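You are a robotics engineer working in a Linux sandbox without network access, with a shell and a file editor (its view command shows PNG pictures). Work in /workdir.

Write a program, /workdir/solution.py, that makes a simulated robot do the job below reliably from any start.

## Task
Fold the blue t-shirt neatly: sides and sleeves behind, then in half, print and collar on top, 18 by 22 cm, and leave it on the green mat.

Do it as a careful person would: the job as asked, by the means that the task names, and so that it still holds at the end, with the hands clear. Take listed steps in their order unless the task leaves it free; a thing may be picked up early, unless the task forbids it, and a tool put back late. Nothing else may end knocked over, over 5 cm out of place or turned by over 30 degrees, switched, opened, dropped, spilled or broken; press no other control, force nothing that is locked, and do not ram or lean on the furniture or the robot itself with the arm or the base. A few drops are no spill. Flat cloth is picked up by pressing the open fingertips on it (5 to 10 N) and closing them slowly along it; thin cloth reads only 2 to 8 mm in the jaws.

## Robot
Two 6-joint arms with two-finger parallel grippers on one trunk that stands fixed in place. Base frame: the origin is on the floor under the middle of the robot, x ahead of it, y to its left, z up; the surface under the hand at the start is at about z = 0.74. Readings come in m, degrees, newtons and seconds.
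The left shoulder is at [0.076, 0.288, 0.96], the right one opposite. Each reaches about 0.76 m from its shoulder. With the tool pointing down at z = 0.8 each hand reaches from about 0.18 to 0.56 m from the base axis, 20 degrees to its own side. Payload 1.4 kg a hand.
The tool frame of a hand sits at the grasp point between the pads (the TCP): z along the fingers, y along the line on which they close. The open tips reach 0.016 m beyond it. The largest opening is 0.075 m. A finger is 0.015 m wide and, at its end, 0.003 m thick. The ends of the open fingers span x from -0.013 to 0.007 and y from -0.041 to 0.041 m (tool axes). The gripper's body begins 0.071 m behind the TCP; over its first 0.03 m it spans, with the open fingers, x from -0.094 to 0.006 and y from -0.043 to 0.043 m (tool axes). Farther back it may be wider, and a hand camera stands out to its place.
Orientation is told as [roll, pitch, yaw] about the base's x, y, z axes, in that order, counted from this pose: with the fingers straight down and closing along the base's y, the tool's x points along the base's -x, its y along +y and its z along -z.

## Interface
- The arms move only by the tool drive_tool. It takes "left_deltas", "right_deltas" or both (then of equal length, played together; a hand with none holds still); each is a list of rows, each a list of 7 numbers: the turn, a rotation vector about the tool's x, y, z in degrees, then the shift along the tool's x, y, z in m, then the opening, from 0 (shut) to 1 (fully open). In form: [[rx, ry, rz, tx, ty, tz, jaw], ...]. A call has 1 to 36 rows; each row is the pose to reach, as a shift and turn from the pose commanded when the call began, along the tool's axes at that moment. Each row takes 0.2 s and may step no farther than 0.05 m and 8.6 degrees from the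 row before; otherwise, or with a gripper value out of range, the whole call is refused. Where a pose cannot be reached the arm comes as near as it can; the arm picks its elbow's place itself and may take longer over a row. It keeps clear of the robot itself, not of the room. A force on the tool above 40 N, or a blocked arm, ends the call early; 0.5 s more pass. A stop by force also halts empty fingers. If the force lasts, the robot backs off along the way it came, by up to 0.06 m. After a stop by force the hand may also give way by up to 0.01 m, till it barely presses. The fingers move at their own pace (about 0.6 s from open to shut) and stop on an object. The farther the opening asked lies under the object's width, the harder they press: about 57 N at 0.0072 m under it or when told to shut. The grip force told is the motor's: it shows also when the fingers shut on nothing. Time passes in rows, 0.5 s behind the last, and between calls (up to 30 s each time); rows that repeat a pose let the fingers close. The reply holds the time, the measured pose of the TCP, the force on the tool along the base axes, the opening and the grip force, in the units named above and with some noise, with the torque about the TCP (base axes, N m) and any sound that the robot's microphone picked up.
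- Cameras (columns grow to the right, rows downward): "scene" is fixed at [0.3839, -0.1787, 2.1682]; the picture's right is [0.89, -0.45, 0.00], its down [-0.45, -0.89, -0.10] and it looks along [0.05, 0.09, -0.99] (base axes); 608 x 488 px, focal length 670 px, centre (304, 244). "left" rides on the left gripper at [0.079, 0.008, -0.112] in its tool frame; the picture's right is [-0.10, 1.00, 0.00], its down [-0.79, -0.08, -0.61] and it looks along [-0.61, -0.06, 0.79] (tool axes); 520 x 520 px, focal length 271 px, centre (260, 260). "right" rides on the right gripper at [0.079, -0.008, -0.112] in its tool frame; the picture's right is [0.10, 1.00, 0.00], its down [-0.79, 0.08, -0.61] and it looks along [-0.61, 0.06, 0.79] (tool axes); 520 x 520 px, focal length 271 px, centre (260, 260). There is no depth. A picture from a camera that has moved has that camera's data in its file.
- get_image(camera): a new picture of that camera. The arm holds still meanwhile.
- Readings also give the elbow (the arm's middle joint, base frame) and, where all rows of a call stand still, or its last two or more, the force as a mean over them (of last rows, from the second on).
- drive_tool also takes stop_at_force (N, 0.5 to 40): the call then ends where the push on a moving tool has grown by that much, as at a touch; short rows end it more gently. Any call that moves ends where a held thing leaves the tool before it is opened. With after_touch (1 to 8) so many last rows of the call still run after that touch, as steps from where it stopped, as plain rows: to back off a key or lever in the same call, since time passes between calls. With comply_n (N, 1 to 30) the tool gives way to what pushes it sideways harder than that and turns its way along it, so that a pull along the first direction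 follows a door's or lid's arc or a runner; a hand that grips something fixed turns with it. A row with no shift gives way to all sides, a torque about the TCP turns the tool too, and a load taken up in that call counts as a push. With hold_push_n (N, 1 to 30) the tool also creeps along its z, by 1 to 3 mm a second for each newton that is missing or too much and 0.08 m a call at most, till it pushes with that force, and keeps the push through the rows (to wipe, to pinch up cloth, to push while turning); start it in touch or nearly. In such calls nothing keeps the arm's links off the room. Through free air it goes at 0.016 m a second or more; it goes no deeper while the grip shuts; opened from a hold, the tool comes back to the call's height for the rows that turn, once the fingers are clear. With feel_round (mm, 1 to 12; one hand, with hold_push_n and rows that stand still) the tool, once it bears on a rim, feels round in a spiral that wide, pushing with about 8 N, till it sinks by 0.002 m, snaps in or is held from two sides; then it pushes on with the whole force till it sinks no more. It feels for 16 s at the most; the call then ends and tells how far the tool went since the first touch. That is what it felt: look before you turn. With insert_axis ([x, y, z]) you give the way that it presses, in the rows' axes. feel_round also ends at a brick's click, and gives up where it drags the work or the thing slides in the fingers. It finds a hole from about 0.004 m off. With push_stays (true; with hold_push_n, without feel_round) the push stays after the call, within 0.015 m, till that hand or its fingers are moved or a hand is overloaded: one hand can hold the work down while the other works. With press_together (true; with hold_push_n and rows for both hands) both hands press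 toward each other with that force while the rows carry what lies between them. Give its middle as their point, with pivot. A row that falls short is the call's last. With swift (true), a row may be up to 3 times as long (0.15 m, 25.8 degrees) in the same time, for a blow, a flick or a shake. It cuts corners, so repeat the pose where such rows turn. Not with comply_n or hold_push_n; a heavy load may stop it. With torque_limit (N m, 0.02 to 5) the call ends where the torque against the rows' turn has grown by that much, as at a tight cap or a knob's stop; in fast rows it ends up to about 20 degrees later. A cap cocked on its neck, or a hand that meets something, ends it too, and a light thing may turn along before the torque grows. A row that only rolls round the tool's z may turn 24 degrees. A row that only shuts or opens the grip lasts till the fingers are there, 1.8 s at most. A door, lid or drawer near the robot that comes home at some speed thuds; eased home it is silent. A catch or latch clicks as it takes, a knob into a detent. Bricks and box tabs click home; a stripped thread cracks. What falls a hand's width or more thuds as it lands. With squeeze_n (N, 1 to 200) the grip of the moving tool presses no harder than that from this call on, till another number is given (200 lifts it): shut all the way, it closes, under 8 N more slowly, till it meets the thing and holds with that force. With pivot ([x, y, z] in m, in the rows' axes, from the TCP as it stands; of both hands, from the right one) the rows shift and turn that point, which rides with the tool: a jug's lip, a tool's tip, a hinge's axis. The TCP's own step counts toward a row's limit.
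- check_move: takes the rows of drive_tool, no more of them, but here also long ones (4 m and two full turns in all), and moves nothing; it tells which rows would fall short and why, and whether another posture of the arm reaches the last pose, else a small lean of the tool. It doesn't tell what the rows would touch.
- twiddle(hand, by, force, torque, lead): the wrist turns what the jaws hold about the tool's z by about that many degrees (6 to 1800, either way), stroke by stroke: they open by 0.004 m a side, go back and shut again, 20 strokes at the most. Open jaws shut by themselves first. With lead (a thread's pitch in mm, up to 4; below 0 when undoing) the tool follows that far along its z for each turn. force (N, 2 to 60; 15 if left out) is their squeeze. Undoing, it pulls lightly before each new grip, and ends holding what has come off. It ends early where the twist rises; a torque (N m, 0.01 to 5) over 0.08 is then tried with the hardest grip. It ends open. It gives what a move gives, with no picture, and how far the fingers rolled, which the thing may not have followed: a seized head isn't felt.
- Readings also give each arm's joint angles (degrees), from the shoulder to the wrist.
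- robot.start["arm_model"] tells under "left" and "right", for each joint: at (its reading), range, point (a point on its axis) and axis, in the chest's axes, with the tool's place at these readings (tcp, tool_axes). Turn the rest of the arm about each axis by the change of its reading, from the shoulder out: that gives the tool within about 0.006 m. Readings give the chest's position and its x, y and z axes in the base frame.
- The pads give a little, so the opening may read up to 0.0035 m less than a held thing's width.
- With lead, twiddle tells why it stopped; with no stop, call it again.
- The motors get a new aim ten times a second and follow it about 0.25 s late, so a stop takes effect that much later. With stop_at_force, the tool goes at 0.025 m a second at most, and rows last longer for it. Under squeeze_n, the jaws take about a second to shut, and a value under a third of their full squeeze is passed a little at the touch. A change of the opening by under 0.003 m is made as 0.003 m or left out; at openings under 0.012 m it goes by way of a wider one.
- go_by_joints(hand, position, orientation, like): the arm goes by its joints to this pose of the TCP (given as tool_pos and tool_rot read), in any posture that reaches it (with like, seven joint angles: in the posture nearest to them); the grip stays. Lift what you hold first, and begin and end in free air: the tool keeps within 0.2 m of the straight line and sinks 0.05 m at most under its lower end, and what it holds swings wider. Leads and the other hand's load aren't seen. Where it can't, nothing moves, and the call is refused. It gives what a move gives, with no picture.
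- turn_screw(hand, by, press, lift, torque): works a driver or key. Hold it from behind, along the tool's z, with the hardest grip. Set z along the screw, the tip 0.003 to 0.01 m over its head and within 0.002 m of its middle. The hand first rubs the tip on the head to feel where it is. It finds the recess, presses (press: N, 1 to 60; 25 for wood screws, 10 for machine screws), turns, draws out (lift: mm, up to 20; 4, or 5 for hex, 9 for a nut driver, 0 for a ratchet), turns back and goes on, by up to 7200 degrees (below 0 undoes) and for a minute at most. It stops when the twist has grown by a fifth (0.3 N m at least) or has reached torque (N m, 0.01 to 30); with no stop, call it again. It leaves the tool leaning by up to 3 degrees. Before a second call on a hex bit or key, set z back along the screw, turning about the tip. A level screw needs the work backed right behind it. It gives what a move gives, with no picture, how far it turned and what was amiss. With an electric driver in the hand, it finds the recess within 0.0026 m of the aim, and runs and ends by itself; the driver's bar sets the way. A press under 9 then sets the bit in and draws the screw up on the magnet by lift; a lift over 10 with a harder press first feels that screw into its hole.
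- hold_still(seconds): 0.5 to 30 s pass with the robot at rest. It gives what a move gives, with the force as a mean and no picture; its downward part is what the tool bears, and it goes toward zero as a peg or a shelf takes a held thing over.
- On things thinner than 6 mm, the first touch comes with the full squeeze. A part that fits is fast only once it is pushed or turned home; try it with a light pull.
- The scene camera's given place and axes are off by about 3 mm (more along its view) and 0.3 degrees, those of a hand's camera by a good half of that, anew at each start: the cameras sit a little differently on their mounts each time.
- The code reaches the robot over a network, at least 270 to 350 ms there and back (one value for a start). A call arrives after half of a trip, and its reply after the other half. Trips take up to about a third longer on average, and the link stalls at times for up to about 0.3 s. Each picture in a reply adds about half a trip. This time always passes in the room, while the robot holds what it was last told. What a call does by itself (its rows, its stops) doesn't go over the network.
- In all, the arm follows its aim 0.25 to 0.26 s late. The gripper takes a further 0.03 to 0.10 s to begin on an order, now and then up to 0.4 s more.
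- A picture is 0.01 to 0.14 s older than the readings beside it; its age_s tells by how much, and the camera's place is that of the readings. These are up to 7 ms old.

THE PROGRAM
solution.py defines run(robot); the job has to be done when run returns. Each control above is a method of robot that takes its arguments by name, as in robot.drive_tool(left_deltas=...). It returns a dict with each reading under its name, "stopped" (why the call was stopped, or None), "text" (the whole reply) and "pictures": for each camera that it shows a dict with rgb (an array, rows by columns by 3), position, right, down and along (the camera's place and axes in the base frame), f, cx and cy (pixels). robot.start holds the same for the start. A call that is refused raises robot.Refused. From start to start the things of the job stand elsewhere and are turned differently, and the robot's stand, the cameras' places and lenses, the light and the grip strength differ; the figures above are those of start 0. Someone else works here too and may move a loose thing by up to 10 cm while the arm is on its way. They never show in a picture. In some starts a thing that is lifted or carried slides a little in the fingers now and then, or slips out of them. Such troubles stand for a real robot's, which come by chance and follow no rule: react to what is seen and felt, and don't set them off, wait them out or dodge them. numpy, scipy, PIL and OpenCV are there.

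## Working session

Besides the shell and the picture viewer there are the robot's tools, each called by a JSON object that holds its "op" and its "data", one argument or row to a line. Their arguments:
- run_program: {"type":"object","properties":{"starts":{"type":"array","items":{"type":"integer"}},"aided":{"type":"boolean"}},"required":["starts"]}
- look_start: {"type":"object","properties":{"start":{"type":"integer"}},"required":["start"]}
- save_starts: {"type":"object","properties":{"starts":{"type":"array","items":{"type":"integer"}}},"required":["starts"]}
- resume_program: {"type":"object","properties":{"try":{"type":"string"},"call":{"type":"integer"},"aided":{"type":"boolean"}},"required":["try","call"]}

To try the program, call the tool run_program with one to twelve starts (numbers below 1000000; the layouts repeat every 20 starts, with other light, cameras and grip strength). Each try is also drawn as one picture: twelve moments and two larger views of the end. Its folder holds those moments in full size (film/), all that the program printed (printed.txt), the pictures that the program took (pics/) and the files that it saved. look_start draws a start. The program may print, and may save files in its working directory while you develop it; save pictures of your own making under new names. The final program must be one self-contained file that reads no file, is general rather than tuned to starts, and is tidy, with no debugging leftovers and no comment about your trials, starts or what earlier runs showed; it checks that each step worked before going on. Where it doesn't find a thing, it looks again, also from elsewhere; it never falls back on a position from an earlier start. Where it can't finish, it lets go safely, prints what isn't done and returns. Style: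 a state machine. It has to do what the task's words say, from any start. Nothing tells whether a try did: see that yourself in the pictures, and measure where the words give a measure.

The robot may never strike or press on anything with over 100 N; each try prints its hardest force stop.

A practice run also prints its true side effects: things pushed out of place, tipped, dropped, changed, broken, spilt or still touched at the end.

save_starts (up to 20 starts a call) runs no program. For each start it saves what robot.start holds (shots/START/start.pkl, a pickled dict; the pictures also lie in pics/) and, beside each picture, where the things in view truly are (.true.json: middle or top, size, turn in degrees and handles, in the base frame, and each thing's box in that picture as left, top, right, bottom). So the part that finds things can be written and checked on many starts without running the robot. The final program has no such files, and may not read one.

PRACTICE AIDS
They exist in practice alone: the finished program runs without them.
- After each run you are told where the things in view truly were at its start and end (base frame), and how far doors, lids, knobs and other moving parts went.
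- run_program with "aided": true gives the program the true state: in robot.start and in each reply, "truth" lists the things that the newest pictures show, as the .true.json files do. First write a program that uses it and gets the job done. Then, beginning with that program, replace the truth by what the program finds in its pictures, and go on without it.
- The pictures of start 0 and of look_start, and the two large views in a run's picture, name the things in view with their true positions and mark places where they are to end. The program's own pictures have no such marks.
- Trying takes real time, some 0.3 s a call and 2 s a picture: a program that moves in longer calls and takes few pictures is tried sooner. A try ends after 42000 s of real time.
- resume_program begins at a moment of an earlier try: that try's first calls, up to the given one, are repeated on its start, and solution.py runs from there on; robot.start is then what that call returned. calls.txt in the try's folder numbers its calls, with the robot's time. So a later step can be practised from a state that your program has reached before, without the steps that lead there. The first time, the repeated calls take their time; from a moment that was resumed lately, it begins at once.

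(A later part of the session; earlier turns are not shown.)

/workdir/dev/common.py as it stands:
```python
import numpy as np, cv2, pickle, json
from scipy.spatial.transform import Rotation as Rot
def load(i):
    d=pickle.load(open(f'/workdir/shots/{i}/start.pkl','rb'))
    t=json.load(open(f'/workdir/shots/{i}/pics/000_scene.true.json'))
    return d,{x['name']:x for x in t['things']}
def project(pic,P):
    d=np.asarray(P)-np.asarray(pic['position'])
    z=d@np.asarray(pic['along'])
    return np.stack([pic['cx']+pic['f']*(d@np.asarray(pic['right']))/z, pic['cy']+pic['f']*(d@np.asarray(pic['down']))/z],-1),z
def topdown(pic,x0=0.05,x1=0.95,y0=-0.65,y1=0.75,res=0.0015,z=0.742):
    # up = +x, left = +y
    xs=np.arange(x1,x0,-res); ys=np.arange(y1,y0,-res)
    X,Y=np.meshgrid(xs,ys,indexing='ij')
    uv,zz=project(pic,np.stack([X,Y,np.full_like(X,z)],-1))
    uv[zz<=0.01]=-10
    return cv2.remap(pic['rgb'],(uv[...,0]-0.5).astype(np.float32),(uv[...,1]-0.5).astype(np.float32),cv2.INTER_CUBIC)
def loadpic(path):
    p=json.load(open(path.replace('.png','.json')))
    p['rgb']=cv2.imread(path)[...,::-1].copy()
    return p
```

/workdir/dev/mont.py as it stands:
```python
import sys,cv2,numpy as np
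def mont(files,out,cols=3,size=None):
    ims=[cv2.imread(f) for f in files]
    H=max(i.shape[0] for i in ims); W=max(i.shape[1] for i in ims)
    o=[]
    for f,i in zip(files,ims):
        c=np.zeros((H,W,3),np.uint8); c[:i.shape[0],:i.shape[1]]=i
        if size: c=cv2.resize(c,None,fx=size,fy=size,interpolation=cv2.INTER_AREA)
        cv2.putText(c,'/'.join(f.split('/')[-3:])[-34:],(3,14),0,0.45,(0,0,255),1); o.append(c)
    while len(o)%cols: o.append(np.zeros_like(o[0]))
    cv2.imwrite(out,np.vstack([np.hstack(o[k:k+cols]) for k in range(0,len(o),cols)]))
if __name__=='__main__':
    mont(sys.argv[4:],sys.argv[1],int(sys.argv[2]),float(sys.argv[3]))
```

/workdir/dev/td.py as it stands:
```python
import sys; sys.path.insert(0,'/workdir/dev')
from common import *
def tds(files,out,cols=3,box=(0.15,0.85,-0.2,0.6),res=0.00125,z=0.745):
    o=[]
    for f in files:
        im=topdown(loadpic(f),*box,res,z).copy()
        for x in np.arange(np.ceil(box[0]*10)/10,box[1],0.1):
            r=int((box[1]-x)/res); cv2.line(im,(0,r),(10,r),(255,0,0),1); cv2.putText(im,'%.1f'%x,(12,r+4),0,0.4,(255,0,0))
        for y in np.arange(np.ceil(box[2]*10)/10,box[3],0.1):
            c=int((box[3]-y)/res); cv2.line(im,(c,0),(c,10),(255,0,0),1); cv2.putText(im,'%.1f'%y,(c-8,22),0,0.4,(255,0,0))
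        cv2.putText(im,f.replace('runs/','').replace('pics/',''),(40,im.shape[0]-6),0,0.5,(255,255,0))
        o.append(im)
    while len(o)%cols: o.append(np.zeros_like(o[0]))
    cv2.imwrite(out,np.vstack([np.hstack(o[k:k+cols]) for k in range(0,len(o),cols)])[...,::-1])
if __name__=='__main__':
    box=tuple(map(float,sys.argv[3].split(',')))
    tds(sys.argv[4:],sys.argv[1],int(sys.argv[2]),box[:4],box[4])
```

{"op": "run_program", "data": {
  "starts": [14,17,3,1,0,6],
  "aided": true
}}

```text
start 14: the program ran to its end; ended at 112 s after 71 calls; force stops 0; side effects: none; picture: runs/005_start14/film.png
truly, at the start (base frame, m): green mat top [0.5, -0.202, 0.743], turned -90.0 degrees; blue t-shirt middle [0.435, 0.254, 0.742], its own corners (two of the hem, then the upper outer ends) [[0.599, 0.02, 0.742], [0.266, 0.025, 0.742], [0.184, 0.372, 0.743], [0.689, 0.366, 0.743]], the middle of its top edge [0.438, 0.457, 0.742], 100% lying open
truly, at the end (base frame, m): green mat top [0.5, -0.202, 0.743], turned -90.0 degrees; blue t-shirt middle [0.357, 0.132, 0.758], its own corners (two of the hem, then the upper outer ends) [[0.494, 0.061, 0.742], [0.333, 0.011, 0.752], [0.389, 0.132, 0.758], [0.365, 0.172, 0.746]], the middle of its top edge [0.364, 0.051, 0.754], 27% lying open
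.8, 29.5, 92.0, -16.1]
   TRUTH [[0.493, 0.061, 0.742], [0.333, 0.01, 0.752], [0.369, 0.344, 0.761], [0.267, 0.336, 0.773]] [0.346, 0.415, 0.741] 0.773 0.49
[half] t=97.4 stopped=None pics=[]
   left: pos [0.3547 0.2164 0.9421] err [-0.3  0.8  1.1] rot [14.2, -0.1, 2.3] cmdrot [15.   0.   2.1] F [-6.3, 3.1, -2.2] M [-0.16, -0.05, -0.02] gap 0.0021 gf 48.6 q [19.9, 21.8, 0.0, 88.4, 75.2, 103.2, 22.8]
   TRUTH [[0.494, 0.06, 0.742], [0.333, 0.011, 0.752], [0.389, 0.198, 0.827], [0.364, 0.172, 0.759]] [0.357, 0.223, 0.928] 0.939 0.33
[half] t=100.8 stopped=None pics=[]
   left: pos [0.358  0.0868 0.9017] err [-1.7  1.2  1.7] rot [19.9, -2.0, 2.4] cmdrot [20.7 -2.4  2.1] F [-4.2, 5.5, 0.2] M [-0.06, 0.06, -0.06] gap 0.0021 gf 48.8 q [38.3, 41.9, 0.0, 67.5, 82.4, 106.2, 42.8]
   TRUTH [[0.494, 0.06, 0.742], [0.333, 0.011, 0.752], [0.389, 0.134, 0.77], [0.365, 0.173, 0.746]] [0.362, 0.096, 0.887] 0.898 0.28
[half] t=103.6 stopped=None pics=[]
   left: pos [0.3621 0.0328 0.8059] err [0.4 1.  4.9] rot [25.7, -3.2, 2.7] cmdrot [26.5 -3.6  2.2] F [-7.1, 9.8, 0.9] M [-0.1, 0.09, -0.06] gap 0.0021 gf 48.6 q [44.7, 63.0, 0.0, 52.5, 82.0, 109.3, 51.1]
   TRUTH [[0.494, 0.061, 0.742], [0.333, 0.011, 0.752], [0.388, 0.131, 0.757], [0.365, 0.172, 0.746]] [0.367, 0.045, 0.791] 0.802 0.27
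[open] t=105.8 stopped=None pics=[]
   left: pos [0.3625 0.0329 0.8061] err [0.8 1.1 5.1] rot [26.0, -3.5, 2.3] cmdrot [26.5 -3.6  2.2] F [-4.0, 5.1, 0.7] M [-0.06, 0.05, 0.02] gap 0.034 gf 0.1 q [44.9, 63.0, 0.0, 52.5, 82.0, 109.8, 51.1]
[up] t=107.2 stopped=None pics=[]
   left: pos [0.3625 0.0325 0.8649] err [ 0.8  0.7 -6.1] rot [22.8, -6.9, 2.8] cmdrot [22.3 -7.9  2.6] F [6.1, -6.4, -0.2] M [0.03, 0.04, -0.07] gap 0.034 gf 0.0 q [45.0, 53.9, 0.0, 54.7, 84.5, 110.0, 51.5]
   TRUTH [[0.494, 0.061, 0.742], [0.333, 0.011, 0.752], [0.389, 0.132, 0.758], [0.365, 0.172, 0.746]] [0.364, 0.051, 0.754] 0.797 0.27
[park] t=111.5 stopped=None pics=[]
   left: pos [0.1695 0.4991 0.9971] err [-0.5 -0.9 -2.9] rot [0.4, -0.2, 45.3] cmdrot [ 0.  0. 45.] F [-0.3, -3.4, -1.8] M [0.06, 0.01, 0.07] gap 0.046 gf 0.1 q [-58.5, -0.7, 0.0, 101.4, 79.1, 90.3, -13.1]
   right: pos [ 0.1688 -0.498   1.0001] err [-1.2  2.   0.1] rot [-0.4, -0.4, -45.1] cmdrot [  0.   0. -45.] F [-0.7, 3.2, -3.5] M [-0.06, -0.03, -0.04] gap 0.046 gf 0.1 q [-58.3, -1.1, 0.0, 101.1, 79.6, 90.3, -13.2]
   TRUTH [[0.494, 0.061, 0.742], [0.333, 0.011, 0.752], [0.389, 0.132, 0.758], [0.365, 0.172, 0.746]] [0.364, 0.051, 0.754] 0.797 0.27

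start 17: the program ran to its end; ended at 123 s after 76 calls; force stops 0; side effects: none; picture: runs/005_start17/film.png
truly, at the start (base frame, m): green mat top [0.5, -0.202, 0.743], turned -90.0 degrees; blue t-shirt middle [0.409, 0.351, 0.742], its own corners (two of the hem, then the upper outer ends) [[0.544, 0.1, 0.742], [0.214, 0.143, 0.742], [0.173, 0.497, 0.743], [0.674, 0.432, 0.743]], the middle of its top edge [0.435, 0.552, 0.742], 100% lying open
truly, at the end (base frame, m): green mat top [0.5, -0.202, 0.743], turned -90.0 degrees; blue t-shirt middle [0.492, 0.16, 0.755], its own corners (two of the hem, then the upper outer ends) [[0.704, 0.196, 0.743], [0.562, 0.083, 0.754], [0.501, 0.117, 0.776], [0.594, 0.1, 0.765]], the middle of its top edge [0.52, 0.243, 0.754], 31% lying open
55.3 q [24.7, 39.5, 0.0, 75.1, 48.4, 116.9, 14.9]
   TRUTH [[0.699, 0.202, 0.742], [0.535, 0.133, 0.76], [0.505, 0.223, 0.833], [0.582, 0.178, 0.809]] [0.541, 0.311, 0.747] 0.875 0.3
[half] t=111.4 stopped=None pics=[]
   left: pos [0.5084 0.0464 0.837 ] err [  92.3 -143.9  -63. ] rot [28.9, -23.4, -9.9] cmdrot [22.5  0.  -8.6] F [-5.3, 5.9, 1.1] M [-0.11, 0.07, -0.12] gap 0.0015 gf 55.2 q [38.3, 75.2, 0.0, 20.7, 78.8, 126.2, 32.8]
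   !! left hand out of reach, approached as far as the arm can: row 8 (row 8: the arm can't take that pose from this posture; short by 0.004 m and 0.0 degrees)
   TRUTH [[0.704, 0.196, 0.743], [0.564, 0.082, 0.758], [0.498, 0.121, 0.806], [0.587, 0.099, 0.779]] [0.519, 0.242, 0.761] 0.824 0.31
[half] t=113.5 stopped=None pics=[]
   left: pos [0.5077 0.0455 0.8365] err [ 99.7 -91.5  35.5] rot [29.1, -23.2, -10.1] cmdrot [30.   0.  -8.6] F [-1.2, 1.2, 1.6] M [-0.07, 0.09, -0.07] gap 0.0015 gf 54.9 q [38.5, 76.1, 0.0, 19.0, 79.7, 126.2, 32.8]
   !! left hand out of reach, approached as far as the arm can: row 1 (row 1: the arm can't take that pose from this posture; short by 0.014 m and 1.0 degrees)
   TRUTH [[0.704, 0.196, 0.743], [0.564, 0.082, 0.759], [0.497, 0.121, 0.805], [0.586, 0.099, 0.778]] [0.519, 0.242, 0.761] 0.822 0.3
[open] t=115.8 stopped=None pics=[]
   left: pos [0.5077 0.0454 0.8351] err [ 99.7 -91.6  34.1] rot [29.1, -23.2, -10.1] cmdrot [30.   0.  -8.6] F [0.2, -0.4, 1.0] M [-0.04, 0.08, -0.01] gap 0.0336 gf 0.1 q [38.5, 76.1, 0.0, 19.4, 79.3, 126.2, 32.7]
[up] t=117.5 stopped=None pics=[]
   left: pos [0.4789 0.0534 0.8881] err [ 70.9 -83.6  17.1] rot [29.9, -22.0, -10.2] cmdrot [30.   0.  -8.6] F [10.3, -9.0, 0.0] M [0.01, 0.12, -0.05] gap 0.0336 gf 0.1 q [39.8, 63.2, 0.0, 33.1, 81.2, 126.4, 34.7]
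   TRUTH [[0.704, 0.196, 0.743], [0.562, 0.083, 0.754], [0.501, 0.117, 0.776], [0.594, 0.1, 0.765]] [0.52, 0.243, 0.754] 0.782 0.31
[park] t=122.0 stopped=None pics=[]
   left: pos [0.2227 0.4259 0.9021] err [ 52.7 -74.1 -97.9] rot [-18.7, -13.9, 45.8] cmdrot [ 0.  0. 45.] F [1.5, -0.8, 0.2] M [0.03, 0.02, 0.07] gap 0.0456 gf 0.2 q [-52.5, -14.3, 0.0, 136.0, 46.7, 69.9, -6.9]
   right: pos [ 0.2546 -0.4031  0.9374] err [ 84.6  96.9 -62.6] rot [8.9, -1.1, -45.5] cmdrot [  0.   0. -45.] F [1.3, -0.5, 0.2] M [-0.04, 0.01, -0.05] gap 0.045 gf 0.1 q [-36.3, -3.7, 0.0, 118.2, 62.9, 81.4, 9.3]
   TRUTH [[0.704, 0.196, 0.743], [0.562, 0.083, 0.754], [0.501, 0.117, 0.776], [0.594, 0.1, 0.765]] [0.52, 0.243, 0.754] 0.782 0.31

start 3: the program ran to its end; ended at 89 s after 62 calls; force stops 0; side effects: child tee is still touched; picture: runs/005_start3/film.png
truly, at the start (base frame, m): green mat top [0.55, -0.252, 0.743], turned -90.0 degrees; blue t-shirt middle [0.49, 0.208, 0.742], its own corners (two of the hem, then the upper outer ends) [[0.586, -0.061, 0.742], [0.266, 0.031, 0.742], [0.279, 0.387, 0.743], [0.764, 0.249, 0.743]], the middle of its top edge [0.545, 0.403, 0.742], 100% lying open
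truly, at the end (base frame, m): green mat top [0.55, -0.252, 0.743], turned -90.0 degrees; blue t-shirt middle [0.383, 0.212, 0.745], its own corners (two of the hem, then the upper outer ends) [[0.498, -0.019, 0.748], [0.301, -0.013, 0.753], [0.403, 0.312, 0.772], [0.593, 0.32, 0.75]], the middle of its top edge [0.351, 0.413, 0.742], 75% lying open
2], [0.593, 0.32, 0.75]] [0.351, 0.413, 0.742] 0.772 0.74
[half] t=78.7 stopped=None pics=[]
   left: pos [0.558  0.3052 0.8936] err [205.8 238.8  -6.4] rot [-0.2, 0.7, 88.4] cmdrot [20.  -3.1  0.3] F [-8.9, -1.0, -1.2] M [-0.02, -0.08, 0.09] gap 0.0 gf 41.0 q [-5.9, 62.5, 0.0, 29.4, 87.9, 89.3, 82.6]
   !! left hand out of reach, approached as far as the arm can: row 1 (row 1: joint 4 at its end (1 is at the shoulder); short by 0.018 m and 1.0 degrees)
   TRUTH [[0.498, -0.019, 0.748], [0.308, -0.014, 0.753], [0.403, 0.312, 0.772], [0.593, 0.32, 0.75]] [0.351, 0.413, 0.742] 0.772 0.74
[half] t=80.7 stopped=None pics=[]
   left: pos [0.5593 0.3051 0.892 ] err [206.9 292.6  91. ] rot [-0.2, 0.7, 88.4] cmdrot [25.8 -4.3  0.4] F [-8.6, -1.0, -1.2] M [0.01, -0.05, 0.02] gap 0.0 gf 41.9 q [-5.8, 63.4, 0.0, 28.1, 88.4, 89.3, 82.6]
   !! left hand out of reach, approached as far as the arm can: row 1 (row 1: joint 4 at its end (1 is at the shoulder); short by 0.013 m and 1.0 degrees)
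   TRUTH [[0.498, -0.019, 0.748], [0.308, -0.014, 0.753], [0.403, 0.312, 0.772], [0.593, 0.32, 0.75]] [0.351, 0.413, 0.742] 0.772 0.74
[open] t=83.6 stopped=None pics=[]
   left: pos [0.5593 0.3047 0.8912] err [206.9 292.2  90.2] rot [-0.1, 0.8, 88.4] cmdrot [25.8 -4.3  0.4] F [4.7, 0.2, 1.1] M [-0.03, 0.05, 0.02] gap 0.0338 gf 0.0 q [-5.8, 63.4, 0.0, 28.4, 88.2, 89.2, 82.6]
[up] t=85.0 stopped=None pics=[]
   left: pos [0.5288 0.3127 0.9459] err [176.4 300.2  74.9] rot [-4.2, -3.3, 90.7] cmdrot [20.8 -9.2  0.9] F [6.2, 0.4, 2.0] M [-0.08, 0.01, -0.07] gap 0.0338 gf 0.1 q [-5.9, 44.0, 0.0, 51.1, 80.4, 92.9, 84.6]
   TRUTH [[0.498, -0.019, 0.748], [0.308, -0.014, 0.753], [0.403, 0.312, 0.772], [0.593, 0.32, 0.75]] [0.351, 0.413, 0.742] 0.772 0.74
[park] t=88.0 stopped=None pics=[]
   left: pos [0.2262 0.2866 0.8955] err [  56.2 -213.4 -104.5] rot [-16.2, 17.7, 124.4] cmdrot [ 0.  0. 45.] F [0.7, 1.8, 1.8] M [0.06, -0.08, -0.11] gap 0.0338 gf 0.1 q [-24.4, -53.6, 0.0, 160.2, 53.8, 76.1, 104.9]
   right: pos [ 0.2796 -0.0059  0.7755] err [ 109.6  494.1 -224.5] rot [-1.9, -0.9, 74.6] cmdrot [  0.   0. -45.] F [4.0, 5.3, -2.5] M [-0.03, 0.12, 0.1] gap 0.0448 gf 0.0 q [56.1, 41.2, 0.0, 96.9, 40.5, 91.6, -18.5]
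   !! left hand out of reach, approached as far as the arm can: row 8 (row 8: the arm would meet the robot's body; short by 0.041 m and 6.0 degrees)
   TRUTH [[0.498, -0.019, 0.748], [0.301, -0.013, 0.753], [0.403, 0.312, 0.772], [0.593, 0.32, 0.75]] [0.351, 0.413, 0.742] 0.772 0.75

start 1: the program ran to its end; ended at 109 s after 67 calls; force stops 0; side effects: none; picture: runs/005_start1/film.png
truly, at the start (base frame, m): green mat top [0.55, -0.302, 0.743], turned -90.0 degrees; blue t-shirt middle [0.503, 0.225, 0.742], its own corners (two of the hem, then the upper outer ends) [[0.676, -0.002, 0.742], [0.343, -0.011, 0.742], [0.247, 0.333, 0.743], [0.752, 0.347, 0.743]], the middle of its top edge [0.497, 0.428, 0.742], 100% lying open
truly, at the end (base frame, m): green mat top [0.55, -0.302, 0.743], turned -90.0 degrees; blue t-shirt middle [0.381, 0.08, 0.755], its own corners (two of the hem, then the upper outer ends) [[0.478, -0.078, 0.742], [0.321, -0.015, 0.751], [0.409, 0.13, 0.766], [0.42, 0.155, 0.789]], the middle of its top edge [0.316, -0.01, 0.756], 33% lying open
 err [-25.  -19.  -20.4] rot [17.0, -17.9, -20.2] cmdrot [ 15.    0.  -19.7] F [-2.9, 4.5, -1.4] M [-0.18, 0.03, -0.11] gap 0.0023 gf 55.0 q [35.7, 13.6, 0.0, 103.7, 50.1, 111.1, 15.9]
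   TRUTH [[0.477, -0.078, 0.742], [0.32, -0.015, 0.753], [0.427, 0.182, 0.751], [0.459, 0.233, 0.748]] [0.343, 0.156, 0.894] 0.918 0.4
[half] t=97.1 stopped=None pics=[]
   left: pos [0.3328 0.0186 0.8774] err [-10.6 -21.  -22.6] rot [23.9, -18.5, -20.0] cmdrot [ 22.1  -0.9 -19.7] F [-2.2, 6.5, -1.6] M [-0.12, 0.03, -0.11] gap 0.0023 gf 55.0 q [54.6, 36.1, 0.0, 82.3, 61.1, 119.9, 38.4]
   TRUTH [[0.477, -0.078, 0.742], [0.32, -0.015, 0.753], [0.413, 0.149, 0.765], [0.423, 0.183, 0.771]] [0.322, 0.037, 0.85] 0.879 0.35
[half] t=100.1 stopped=None pics=[]
   left: pos [ 0.3434 -0.0396  0.7842] err [ 18.1 -28.4 -16.8] rot [31.5, -18.4, -19.9] cmdrot [ 29.5  -0.9 -19.7] F [-6.1, 13.1, 1.3] M [-0.15, 0.12, -0.07] gap 0.0023 gf 54.5 q [59.1, 64.2, 0.0, 55.4, 68.9, 125.1, 47.1]
   TRUTH [[0.478, -0.078, 0.742], [0.322, -0.014, 0.754], [0.409, 0.129, 0.766], [0.42, 0.155, 0.788]] [0.329, -0.017, 0.764] 0.793 0.32
[open] t=103.3 stopped=None pics=[]
   left: pos [ 0.3444 -0.0398  0.7848] err [ 19.1 -28.6 -16.2] rot [31.3, -18.4, -19.8] cmdrot [ 29.5  -0.9 -19.7] F [0.2, 0.4, -0.6] M [0.03, 0.0, -0.01] gap 0.0333 gf 0.0 q [59.0, 64.2, 0.0, 55.2, 68.9, 125.0, 47.1]
[up] t=104.8 stopped=None pics=[]
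   left: pos [ 0.3235 -0.0326  0.8423] err [ -1.8 -21.4 -28.7] rot [29.4, -23.4, -20.5] cmdrot [ 26.   -6.9 -19.4] F [4.3, -11.0, -1.2] M [0.05, 0.14, -0.02] gap 0.0333 gf 0.0 q [61.5, 49.5, 0.0, 69.1, 65.8, 126.7, 48.8]
   TRUTH [[0.478, -0.078, 0.742], [0.321, -0.015, 0.751], [0.409, 0.13, 0.766], [0.42, 0.155, 0.789]] [0.316, -0.01, 0.756] 0.789 0.33
[park] t=108.6 stopped=None pics=[]
   left: pos [0.213  0.4073 0.8942] err [  43.   -92.7 -105.8] rot [-14.4, -10.7, 46.2] cmdrot [ 0.  0. 45.] F [1.4, 1.2, 0.4] M [0.06, -0.02, 0.07] gap 0.0403 gf 0.1 q [-47.7, -16.7, 0.0, 138.8, 47.6, 75.3, -1.5]
   right: pos [ 0.2654 -0.398   1.0132] err [ 95.4 102.   13.2] rot [0.0, -0.2, -45.1] cmdrot [  0.   0. -45.] F [3.0, -0.9, 0.4] M [-0.02, -0.08, -0.08] gap 0.046 gf 0.0 q [-28.6, -0.4, 0.0, 97.4, 82.8, 90.0, 16.4]
   !! left hand out of reach, approached as far as the arm can: row 12 (row 12: the arm would meet the robot's body; short by 0.023 m and 0.0 degrees)
   TRUTH [[0.478, -0.078, 0.742], [0.321, -0.015, 0.751], [0.409, 0.13, 0.766], [0.42, 0.155, 0.789]] [0.316, -0.01, 0.756] 0.789 0.33

start 0: the program ran to its end; ended at 85 s after 55 calls; force stops 0; side effects: none; picture: runs/005_start0/film.png
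truly, at the start (base frame, m): green mat top [0.55, -0.302, 0.743], turned -90.0 degrees; blue t-shirt middle [0.493, 0.213, 0.742], its own corners (two of the hem, then the upper outer ends) [[0.593, -0.054, 0.742], [0.271, 0.033, 0.742], [0.279, 0.39, 0.743], [0.766, 0.257, 0.743]], the middle of its top edge [0.546, 0.408, 0.742], 100% lying open
truly, at the end (base frame, m): green mat top [0.55, -0.302, 0.743], turned -90.0 degrees; blue t-shirt middle [0.307, 0.113, 0.756], its own corners (two of the hem, then the upper outer ends) [[0.448, 0.033, 0.747], [0.282, -0.008, 0.756], [0.36, 0.111, 0.763], [0.25, 0.155, 0.748]], the middle of its top edge [0.304, 0.029, 0.768], 28% lying open
8.6, 24.1, 91.3, -15.4]
   TRUTH [[0.443, 0.031, 0.747], [0.282, -0.009, 0.756], [0.348, 0.315, 0.754], [0.212, 0.31, 0.76]] [0.297, 0.384, 0.742] 0.771 0.48
[half] t=70.0 stopped=None pics=[]
   left: pos [0.3012 0.1897 0.9403] err [-1.7 -0.9 -0.7] rot [13.9, 0.0, 1.6] cmdrot [15.   0.   1.6] F [-6.6, 4.5, -3.1] M [-0.18, -0.02, -0.02] gap 0.002 gf 56.5 q [27.5, 13.8, 0.0, 99.4, 73.7, 102.2, 29.8]
   TRUTH [[0.448, 0.032, 0.746], [0.282, -0.009, 0.756], [0.359, 0.193, 0.827], [0.248, 0.187, 0.767]] [0.3, 0.201, 0.927] 0.938 0.33
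[half] t=73.5 stopped=None pics=[]
   left: pos [0.3065 0.0593 0.9005] err [ 0.1 -1.2  0.5] rot [20.7, -0.7, 1.3] cmdrot [21.8 -0.7  1.6] F [-6.6, 9.0, -1.5] M [-0.14, -0.04, -0.07] gap 0.002 gf 56.9 q [45.8, 38.9, 0.0, 73.4, 82.7, 104.4, 49.2]
   TRUTH [[0.448, 0.033, 0.747], [0.282, -0.009, 0.756], [0.356, 0.118, 0.784], [0.25, 0.155, 0.749]] [0.309, 0.078, 0.887] 0.897 0.28
[half] t=76.3 stopped=None pics=[]
   left: pos [0.3077 0.007  0.8023] err [-0.2  0.4  1.3] rot [26.6, -1.4, 1.5] cmdrot [27.7 -1.9  1.6] F [-6.0, 10.9, 1.1] M [-0.17, 0.07, -0.07] gap 0.002 gf 56.7 q [51.6, 60.9, 0.0, 58.3, 81.9, 106.6, 56.6]
   TRUTH [[0.448, 0.033, 0.747], [0.282, -0.008, 0.756], [0.36, 0.112, 0.763], [0.25, 0.155, 0.748]] [0.313, 0.03, 0.79] 0.804 0.28
[open] t=78.5 stopped=None pics=[]
   left: pos [0.308  0.0068 0.8014] err [0.1 0.2 0.4] rot [27.1, -1.7, 1.4] cmdrot [27.7 -1.9  1.6] F [-3.8, 5.9, 0.6] M [-0.09, 0.02, -0.01] gap 0.0339 gf 0.1 q [51.8, 61.4, 0.0, 57.7, 82.3, 107.0, 56.9]
[up] t=79.9 stopped=None pics=[]
   left: pos [0.3091 0.0069 0.8634] err [ 1.2  0.3 -7.6] rot [22.3, -5.6, 1.9] cmdrot [22.2 -6.2  2. ] F [4.1, -4.0, -2.7] M [-0.09, -0.01, -0.07] gap 0.0339 gf 0.1 q [51.8, 50.0, 0.0, 62.3, 83.0, 107.3, 57.1]
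   TRUTH [[0.448, 0.033, 0.747], [0.282, -0.008, 0.756], [0.36, 0.111, 0.763], [0.25, 0.155, 0.748]] [0.304, 0.029, 0.768] 0.785 0.28
[park] t=84.3 stopped=None pics=[]
   left: pos [0.1664 0.501  1.0018] err [-3.6  1.   1.8] rot [0.9, -0.2, 45.3] cmdrot [ 0.  0. 45.] F [-1.5, -3.4, -3.0] M [0.05, 0.06, 0.04] gap 0.046 gf 0.1 q [-58.9, -0.7, 0.0, 100.4, 80.0, 90.8, -13.6]
   right: pos [ 0.169  -0.4992  0.9963] err [-1.   0.8 -3.7] rot [-0.4, -0.1, -45.3] cmdrot [  0.   0. -45.] F [-1.1, 3.2, -1.7] M [-0.05, 0.02, -0.03] gap 0.046 gf 0.0 q [-58.5, -0.6, 0.0, 101.5, 78.9, 90.4, -13.2]
   TRUTH [[0.448, 0.033, 0.747], [0.282, -0.008, 0.756], [0.36, 0.111, 0.763], [0.25, 0.155, 0.748]] [0.304, 0.029, 0.768] 0.785 0.28

start 6: the program ran to its end; ended at 87 s after 55 calls; force stops 0; side effects: none; picture: runs/005_start6/film.png
truly, at the start (base frame, m): green mat top [0.55, -0.202, 0.743], turned -90.0 degrees; blue t-shirt middle [0.479, 0.271, 0.742], its own corners (two of the hem, then the upper outer ends) [[0.618, 0.022, 0.742], [0.287, 0.06, 0.742], [0.241, 0.414, 0.743], [0.743, 0.356, 0.743]], the middle of its top edge [0.502, 0.472, 0.742], 100% lying open
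truly, at the end (base frame, m): green mat top [0.55, -0.202, 0.743], turned -90.0 degrees; blue t-shirt middle [0.311, 0.133, 0.758], its own corners (two of the hem, then the upper outer ends) [[0.448, 0.051, 0.742], [0.275, 0.005, 0.758], [0.366, 0.146, 0.761], [0.26, 0.162, 0.75]], the middle of its top edge [0.315, 0.029, 0.746], 28% lying open
29.7, 0.0, 123.7, 25.8, 91.7, -19.6]
   TRUTH [[0.447, 0.05, 0.742], [0.275, 0.005, 0.757], [0.368, 0.325, 0.759], [0.234, 0.339, 0.764]] [0.318, 0.416, 0.741] 0.77 0.49
[half] t=72.2 stopped=None pics=[]
   left: pos [0.3118 0.2092 0.9411] err [-0.9 -0.3  0.1] rot [14.0, 0.0, 0.0] cmdrot [15.   0.  -0.1] F [-7.4, 4.9, -2.9] M [-0.14, 0.0, -0.06] gap 0.0013 gf 56.7 q [23.9, 13.6, 0.0, 99.4, 72.8, 102.8, 24.5]
   TRUTH [[0.448, 0.05, 0.742], [0.275, 0.005, 0.757], [0.371, 0.202, 0.797], [0.26, 0.172, 0.754]] [0.318, 0.207, 0.923] 0.935 0.33
[half] t=75.7 stopped=None pics=[]
   left: pos [0.3126 0.079  0.9016] err [ 0.1 -0.4  1.6] rot [21.6, 0.2, 0.1] cmdrot [22.5  0.  -0.1] F [-7.1, 7.2, -1.9] M [-0.14, 0.01, -0.04] gap 0.0013 gf 56.9 q [43.5, 37.5, 0.0, 75.9, 82.1, 105.4, 45.7]
   TRUTH [[0.447, 0.051, 0.743], [0.275, 0.005, 0.757], [0.363, 0.149, 0.771], [0.259, 0.166, 0.751]] [0.316, 0.075, 0.88] 0.9 0.29
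[half] t=78.6 stopped=None pics=[]
   left: pos [0.312  0.0277 0.804 ] err [-0.4  2.2  3. ] rot [29.5, 0.3, 0.0] cmdrot [30.   0.  -0.1] F [-3.1, 4.9, 1.2] M [-0.06, 0.12, -0.03] gap 0.0013 gf 57.4 q [50.0, 60.7, 0.0, 59.9, 83.0, 108.2, 53.8]
   TRUTH [[0.447, 0.051, 0.743], [0.275, 0.005, 0.757], [0.365, 0.144, 0.761], [0.26, 0.161, 0.749]] [0.315, 0.026, 0.781] 0.815 0.28
[open] t=80.9 stopped=None pics=[]
   left: pos [0.3125 0.0265 0.8041] err [0.1 1.  3.1] rot [29.3, 0.2, 0.0] cmdrot [30.   0.  -0.1] F [-2.7, 4.5, 0.0] M [-0.02, 0.08, -0.06] gap 0.0334 gf 0.0 q [50.1, 60.8, 0.0, 59.5, 83.1, 108.2, 53.8]
[up] t=82.4 stopped=None pics=[]
   left: pos [0.3148 0.0254 0.8668] err [ 2.4 -0.1 -4.2] rot [23.7, -4.9, 0.4] cmdrot [24.1 -5.4  0.2] F [3.5, -4.2, 0.1] M [-0.08, 0.0, -0.03] gap 0.0334 gf 0.2 q [50.0, 48.3, 0.0, 65.2, 82.5, 108.4, 54.1]
   TRUTH [[0.448, 0.051, 0.742], [0.275, 0.005, 0.758], [0.366, 0.146, 0.761], [0.26, 0.162, 0.75]] [0.315, 0.029, 0.746] 0.801 0.28
[park] t=86.1 stopped=None pics=[]
   left: pos [0.1707 0.4978 1.0001] err [ 0.7 -2.2  0.1] rot [0.6, 0.1, 45.3] cmdrot [ 0.  0. 45.] F [-0.8, -3.3, 0.0] M [0.04, 0.03, 0.12] gap 0.0454 gf 0.0 q [-57.9, -0.5, 0.0, 100.6, 79.9, 90.6, -12.5]
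   right: pos [ 0.1694 -0.4986  0.9991] err [-0.6  1.4 -0.9] rot [-0.4, -0.1, -45.3] cmdrot [  0.   0. -45.] F [-2.8, 6.9, -5.4] M [-0.08, 0.02, -0.07] gap 0.046 gf 0.0 q [-58.4, -0.6, 0.0, 100.9, 79.6, 90.3, -13.1]
   TRUTH [[0.448, 0.051, 0.742], [0.275, 0.005, 0.758], [0.366, 0.146, 0.761], [0.26, 0.162, 0.75]] [0.315, 0.029, 0.746] 0.801 0.28
```

```bash
cd /workdir; for s in 14 17 3 1 0 6; do echo "== $s"; grep -E "VARIANT|FRAME|!!|UNREACH" runs/005_start$s/printed.txt | cut -c1-150 | awk '!/UNREACH/{print} /UNREACH/{n++} END{print "unreach",n}' | head -14; ls runs/005_start$s/pics/*scene.png | xargs -n1 basename | tr '\n' ' '; echo; done; python3 dev/td.py pics/m.png 5 0.15,0.8,-0.12,0.58,0.0019 $(for s in 14 0 6; do ls runs/005_start$s/pics/*_scene.png | tail -n +2 | (if [ $s = 14 ]; then sed -n '1,5p;9p'; else sed -n '1,3p;7p'; fi); done)
```

```text
== 14
VARIANT ab
   FRAME [0.4324 0.0225] -0.7
   FRAME [0.4711 0.0167] -5.3
   FRAME [0.459  0.0126] -6.1
   FRAME [0.4596 0.012 ] -5.6
   FRAME [ 0.3445 -0.0019] 2.1
   FRAME [ 0.349 -0.   ] 2.1
unreach 
000_scene.png 011_scene.png 031_scene.png 042_scene.png 044_scene.png 064_scene.png 073_scene.png 076_scene.png 079_scene.png 085_scene.png 
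== 17
VARIANT ac
   FRAME [0.3789 0.1212] -7.4
   !! right hand out of reach, approached as far as the arm can: row 11 (row 11: the arm can't take that pose from this posture; short by 0.011 m and 
   FRAME [0.4198 0.1149] -11.1
   FRAME [0.4127 0.1164] -11.1
   FRAME [0.4061 0.1134] -10.9
   FRAME [0.4074 0.1058] -8.6
   !! left hand out of reach, approached as far as the arm can: row 19 (row 19: the arm is stretched; short by 0.008 m and 5.0 degrees)
   FRAME [0.4074 0.1058] -8.6
   !! left hand out of reach, approached as far as the arm can: row 17 (row 17: the arm would meet the robot's body; short by 0.029 m and 0.0 degrees)
   !! left hand out of reach, approached as far as the arm can: row 8 (row 8: the arm can't take that pose from this posture; short by 0.004 m and 0.0
   !! left hand out of reach, approached as far as the arm can: row 1 (row 1: the arm can't take that pose from this posture; short by 0.014 m and 1.0
unreach 3
000_scene.png 011_scene.png 030_scene.png 050_scene.png 069_scene.png 079_scene.png 082_scene.png 085_scene.png 091_scene.png 
== 3
VARIANT b
   FRAME [ 0.4261 -0.015 ] -15.9
   FRAME [ 0.4153 -0.0137] -16.3
   FRAME [ 0.4157 -0.0166] -15.3
   FRAME [ 0.3331 -0.0175] 0.2
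   FRAME [ 0.3266 -0.0145] -1.5
   !! right hand out of reach, approached as far as the arm can: row 3 (row 3: the arm can't take that pose from this posture; short by 0.024 m and 0.
   !! left hand out of reach, approached as far as the arm can: row 2 (row 2: joint 4 at its end (1 is at the shoulder); short by 0.007 m and 3.0 degr
   !! left hand out of reach, approached as far as the arm can: row 2 (row 2: joint 4 at its end (1 is at the shoulder); short by 0.041 m and 7.0 degr
   !! left hand out of reach, approached as far as the arm can: row 8 (row 8: joint 4 at its end (1 is at the shoulder); short by 0.031 m and 1.0 degr
   !! left hand out of reach, approached as far as the arm can: row 1 (row 1: joint 4 at its end (1 is at the shoulder); short by 0.018 m and 1.0 degr
   !! left hand out of reach, approached as far as the arm can: row 1 (row 1: joint 4 at its end (1 is at the shoulder); short by 0.013 m and 1.0 degr
   !! left hand out of reach, approached as far as the arm can: row 8 (row 8: the arm would meet the robot's body; short by 0.041 m and 6.0 degrees)
unreach 
000_scene.png 020_scene.png 031_scene.png 033_scene.png 052_scene.png 062_scene.png 065_scene.png 068_scene.png 074_scene.png 
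== 1
VARIANT c
   FRAME [ 0.5093 -0.0064] 1.6
   FRAME [ 0.501  -0.0107] 1.6
   FRAME [ 0.4979 -0.0158] 2.3
   FRAME [ 0.3154 -0.0412] -19.7
   !! left hand out of reach, approached as far as the arm can: row 16 (row 16: the arm can't take that pose from this posture; short by 0.009 m and 5
   FRAME [ 0.3154 -0.0412] -19.7
   !! right hand out of reach, approached as far as the arm can: row 18 (row 18: joint 4 at its end (1 is at the shoulder); short by 0.021 m and 0.0 d
   !! left hand out of reach, approached as far as the arm can: row 12 (row 12: the arm would meet the robot's body; short by 0.023 m and 0.0 degrees)
unreach 1
000_scene.png 020_scene.png 040_scene.png 059_scene.png 069_scene.png 072_scene.png 075_scene.png 081_scene.png 
== 0
VARIANT d
   FRAME [ 0.4318 -0.0108] -15.2
   FRAME [ 0.4189 -0.0134] -15.3
   FRAME [ 0.2831 -0.0165] -0.1
   FRAME [ 0.2896 -0.0257] 1.6
   FRAME [ 0.2986 -0.0264] 2.0
unreach 
000_scene.png 013_scene.png 024_scene.png 043_scene.png 052_scene.png 055_scene.png 058_scene.png 064_scene.png 
== 6
VARIANT d
   FRAME [0.4524 0.0408] -6.6
   FRAME [0.4424 0.0394] -6.7
   FRAME [ 0.2896 -0.0056] -0.7
   FRAME [ 0.2908 -0.0081] -0.1
   FRAME [ 0.2993 -0.0085] -0.3
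unreach 
000_scene.png 013_scene.png 024_scene.png 045_scene.png 054_scene.png 057_scene.png 060_scene.png 066_scene.png 
```

View /workdir/pics/m.png

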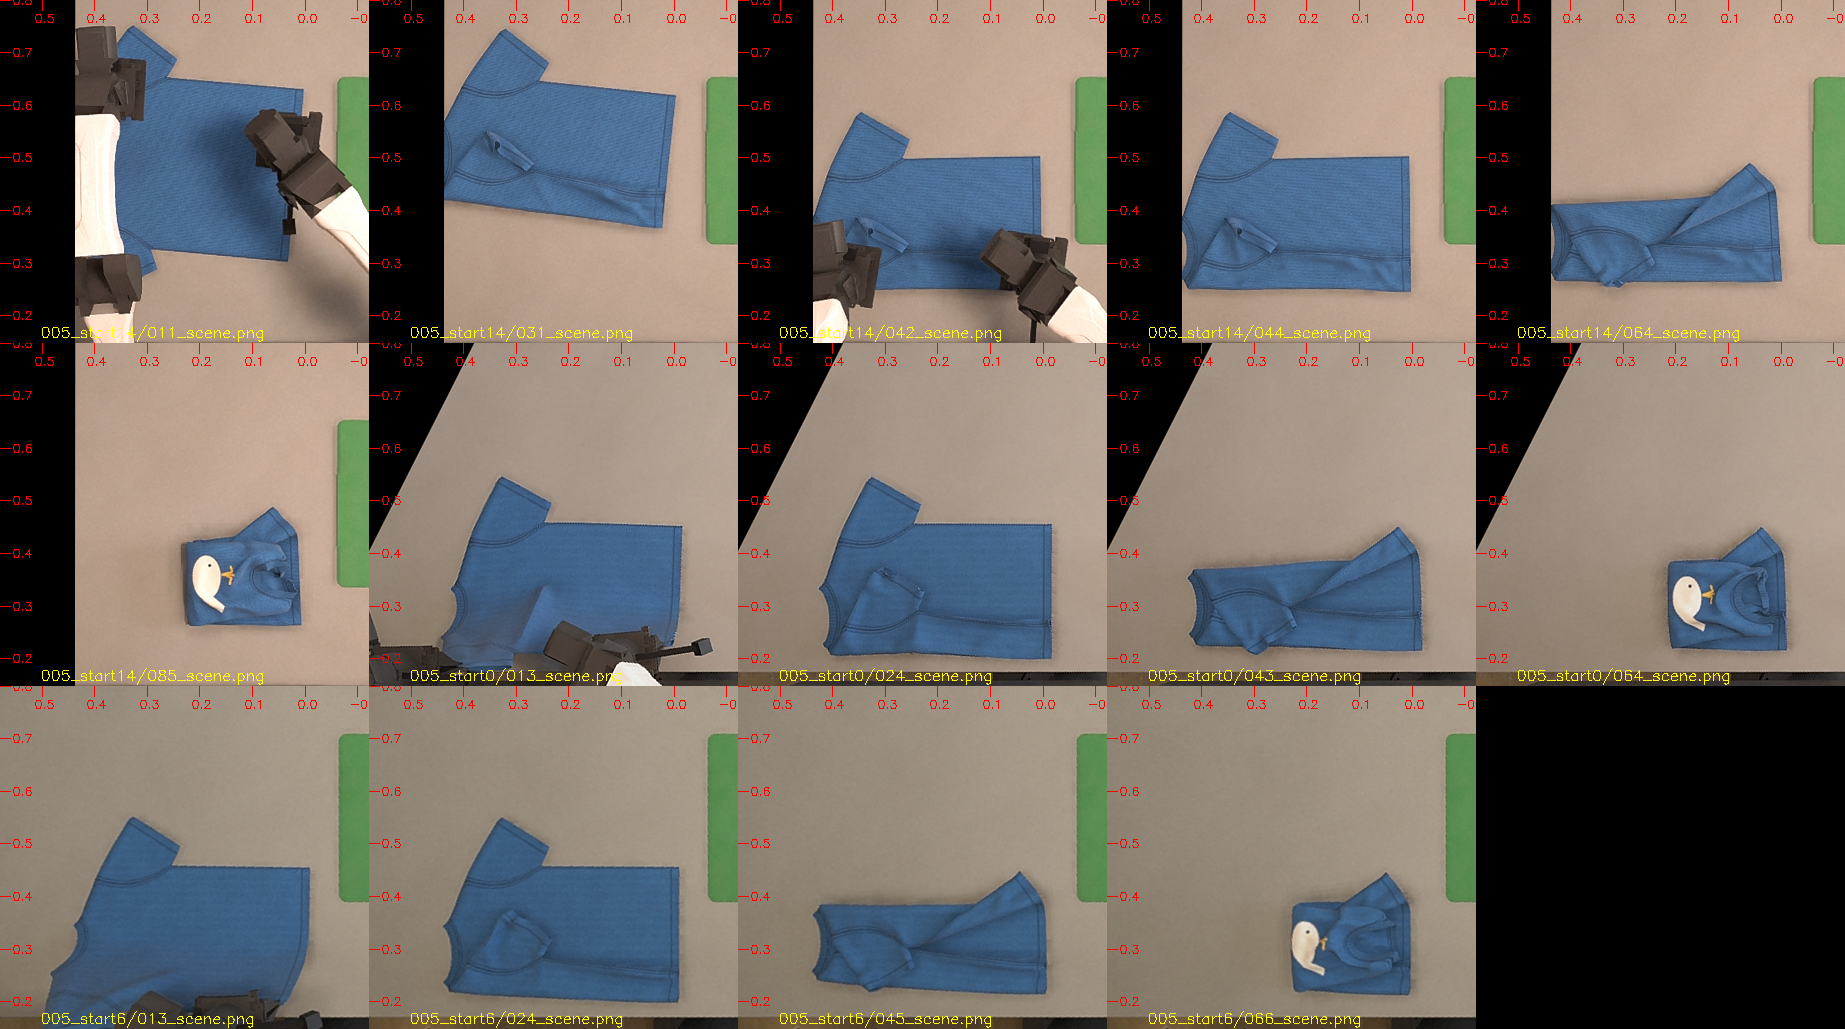

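```bash
cd /workdir && for s in 14 17 3 1 0 6; do stat -c "%y %n" runs/005_start$s/solution.py runs/005_start$s/printed.txt | cut -c12-19,36-; done | paste - -; for s in 14 0 6; do grep -A3 -E "^\[(press|close|over)" runs/005_start$s/printed.txt | grep -E "^\[(press|close|over)|right:" | cut -c1-215 | tail -8; echo; done; ls runs/005_start6/pics/*.png | xargs -n1 basename | tr '\n' ' '; python3 dev/mont.py pics/m.png 4 0.85 $(for s in 14 0 6; do ls runs/005_start$s/pics/*_right.png | tail -4; done)
```

```text
12:01:29 runs/005_start14/solution.py	12:13:36 runs/005_start14/printed.txt
12:01:30 runs/005_start17/solution.py	12:12:27 runs/005_start17/printed.txt
12:01:26 runs/005_start3/solution.py	12:09:37 runs/005_start3/printed.txt
12:01:30 runs/005_start1/solution.py	12:12:32 runs/005_start1/printed.txt
12:01:29 runs/005_start0/solution.py	12:12:04 runs/005_start0/printed.txt
12:01:31 runs/005_start6/solution.py	12:11:28 runs/005_start6/printed.txt
[press] t=64.7 stopped=None pics=[]
   right: pos [0.5117 0.0235 0.7606] err [ 4.5  1.6 24. ] rot [-1.0, -21.5, 92.0] cmdrot [  0.  -21.   92.1] F [3.9, 1.7, 6.8] M [-0.07, 0.16, 0.0] gap 0.0451 gf 0.1 q [34.0, 75.0, 0.0, 34.3, 58.0, 72.4, -55.9]
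[close] t=67.9 stopped=None pics=[]
   right: pos [0.5031 0.0269 0.7613] err [18.4  5.8 24.7] rot [-3.5, -22.7, 93.1] cmdrot [  0.  -21.   92.1] F [10.5, 4.9, 6.2] M [-0.03, 0.16, 0.05] gap 0.0 gf 24.3 q [34.9, 67.6, 0.0, 49.3, 47.6, 72.8, -55.1]
[over] t=74.6 stopped=None pics=[]
   right: pos [0.3922 0.0159 0.7843] err [-1.  -2.  -6.7] rot [-9.1, 0.6, 92.2] cmdrot [-10.    0.   92.1] F [4.8, 4.6, -0.8] M [-0.01, 0.1, 0.03] gap 0.0 gf 23.9 q [49.8, 53.3, 0.0, 73.0, 48.1, 97.1, -42.7]
[press] t=90.2 stopped=None pics=[]
[close] t=92.9 stopped=None pics=[]

[press] t=37.9 stopped=None pics=[]
   right: pos [ 0.4536 -0.004   0.7589] err [ 2.7  4.  20.2] rot [-0.4, -0.6, 91.1] cmdrot [ 0.   0.  91.6] F [8.8, 9.8, 7.6] M [-0.02, 0.26, -0.07] gap 0.0452 gf 0.7 q [40.8, 70.6, 0.0, 44.2, 64.5, 89.8, -50.3]
[close] t=41.1 stopped=None pics=[]
   right: pos [ 0.4432 -0.0043  0.7578] err [14.8  4.3 19.1] rot [-3.2, -1.0, 92.0] cmdrot [ 0.   0.  91.6] F [6.1, 4.0, 5.6] M [0.0, 0.07, 0.06] gap 0.0 gf 44.0 q [42.1, 64.3, 0.0, 57.0, 55.7, 91.3, -49.9]
[over] t=47.7 stopped=None pics=[]
   right: pos [ 0.3375 -0.0082  0.7851] err [-1.  -1.8 -5.9] rot [-9.1, 0.4, 91.8] cmdrot [-10.    0.   91.6] F [4.7, 3.7, -2.3] M [-0.04, 0.06, 0.08] gap 0.0 gf 43.9 q [53.4, 42.2, 0.0, 93.3, 39.1, 97.4, -38.8]
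[press] t=62.7 stopped=None pics=[]
[close] t=65.5 stopped=None pics=[]

[press] t=39.2 stopped=None pics=[]
   right: pos [0.4576 0.0104 0.7594] err [ 4.5  0.5 21.3] rot [-0.8, -1.4, 89.6] cmdrot [ 0.  -1.  89.9] F [7.1, 4.8, 6.9] M [-0.01, 0.24, -0.02] gap 0.0446 gf 0.0 q [41.5, 75.3, 0.0, 34.5, 68.7, 89.4, -48.1]
[close] t=42.5 stopped=None pics=[]
   right: pos [0.4484 0.0107 0.7589] err [17.8  0.8 20.8] rot [-3.2, -1.8, 89.9] cmdrot [ 0.  -1.  89.9] F [7.4, 4.7, 6.4] M [0.02, 0.06, 0.05] gap 0.0 gf 41.6 q [42.7, 68.3, 0.0, 48.6, 59.4, 90.9, -47.2]
[over] t=49.2 stopped=None pics=[]
   right: pos [0.3407 0.0082 0.7861] err [ 0.5 -1.6 -4.9] rot [-8.9, 0.5, 90.2] cmdrot [-10.    0.   89.9] F [3.7, 4.6, 0.3] M [-0.04, 0.09, 0.04] gap 0.0 gf 41.9 q [54.3, 45.5, 0.0, 87.0, 42.6, 97.5, -36.3]
[press] t=64.9 stopped=None pics=[]
[close] t=67.7 stopped=None pics=[]

000_left.png 000_right.png 000_scene.png 004_left.png 005_right.png 007_left.png 008_right.png 011_left.png 012_right.png 013_scene.png 016_left.png 017_right.png 020_left.png 021_right.png 024_scene.png 028_left.png 029_right.png 032_left.png 033_right.png 036_left.png 037_right.png 040_left.png 041_right.png 045_scene.png 048_left.png 051_left.png 053_left.png 054_scene.png 056_left.png 057_scene.png 059_left.png 060_scene.png 063_left.png 066_scene.png 
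```

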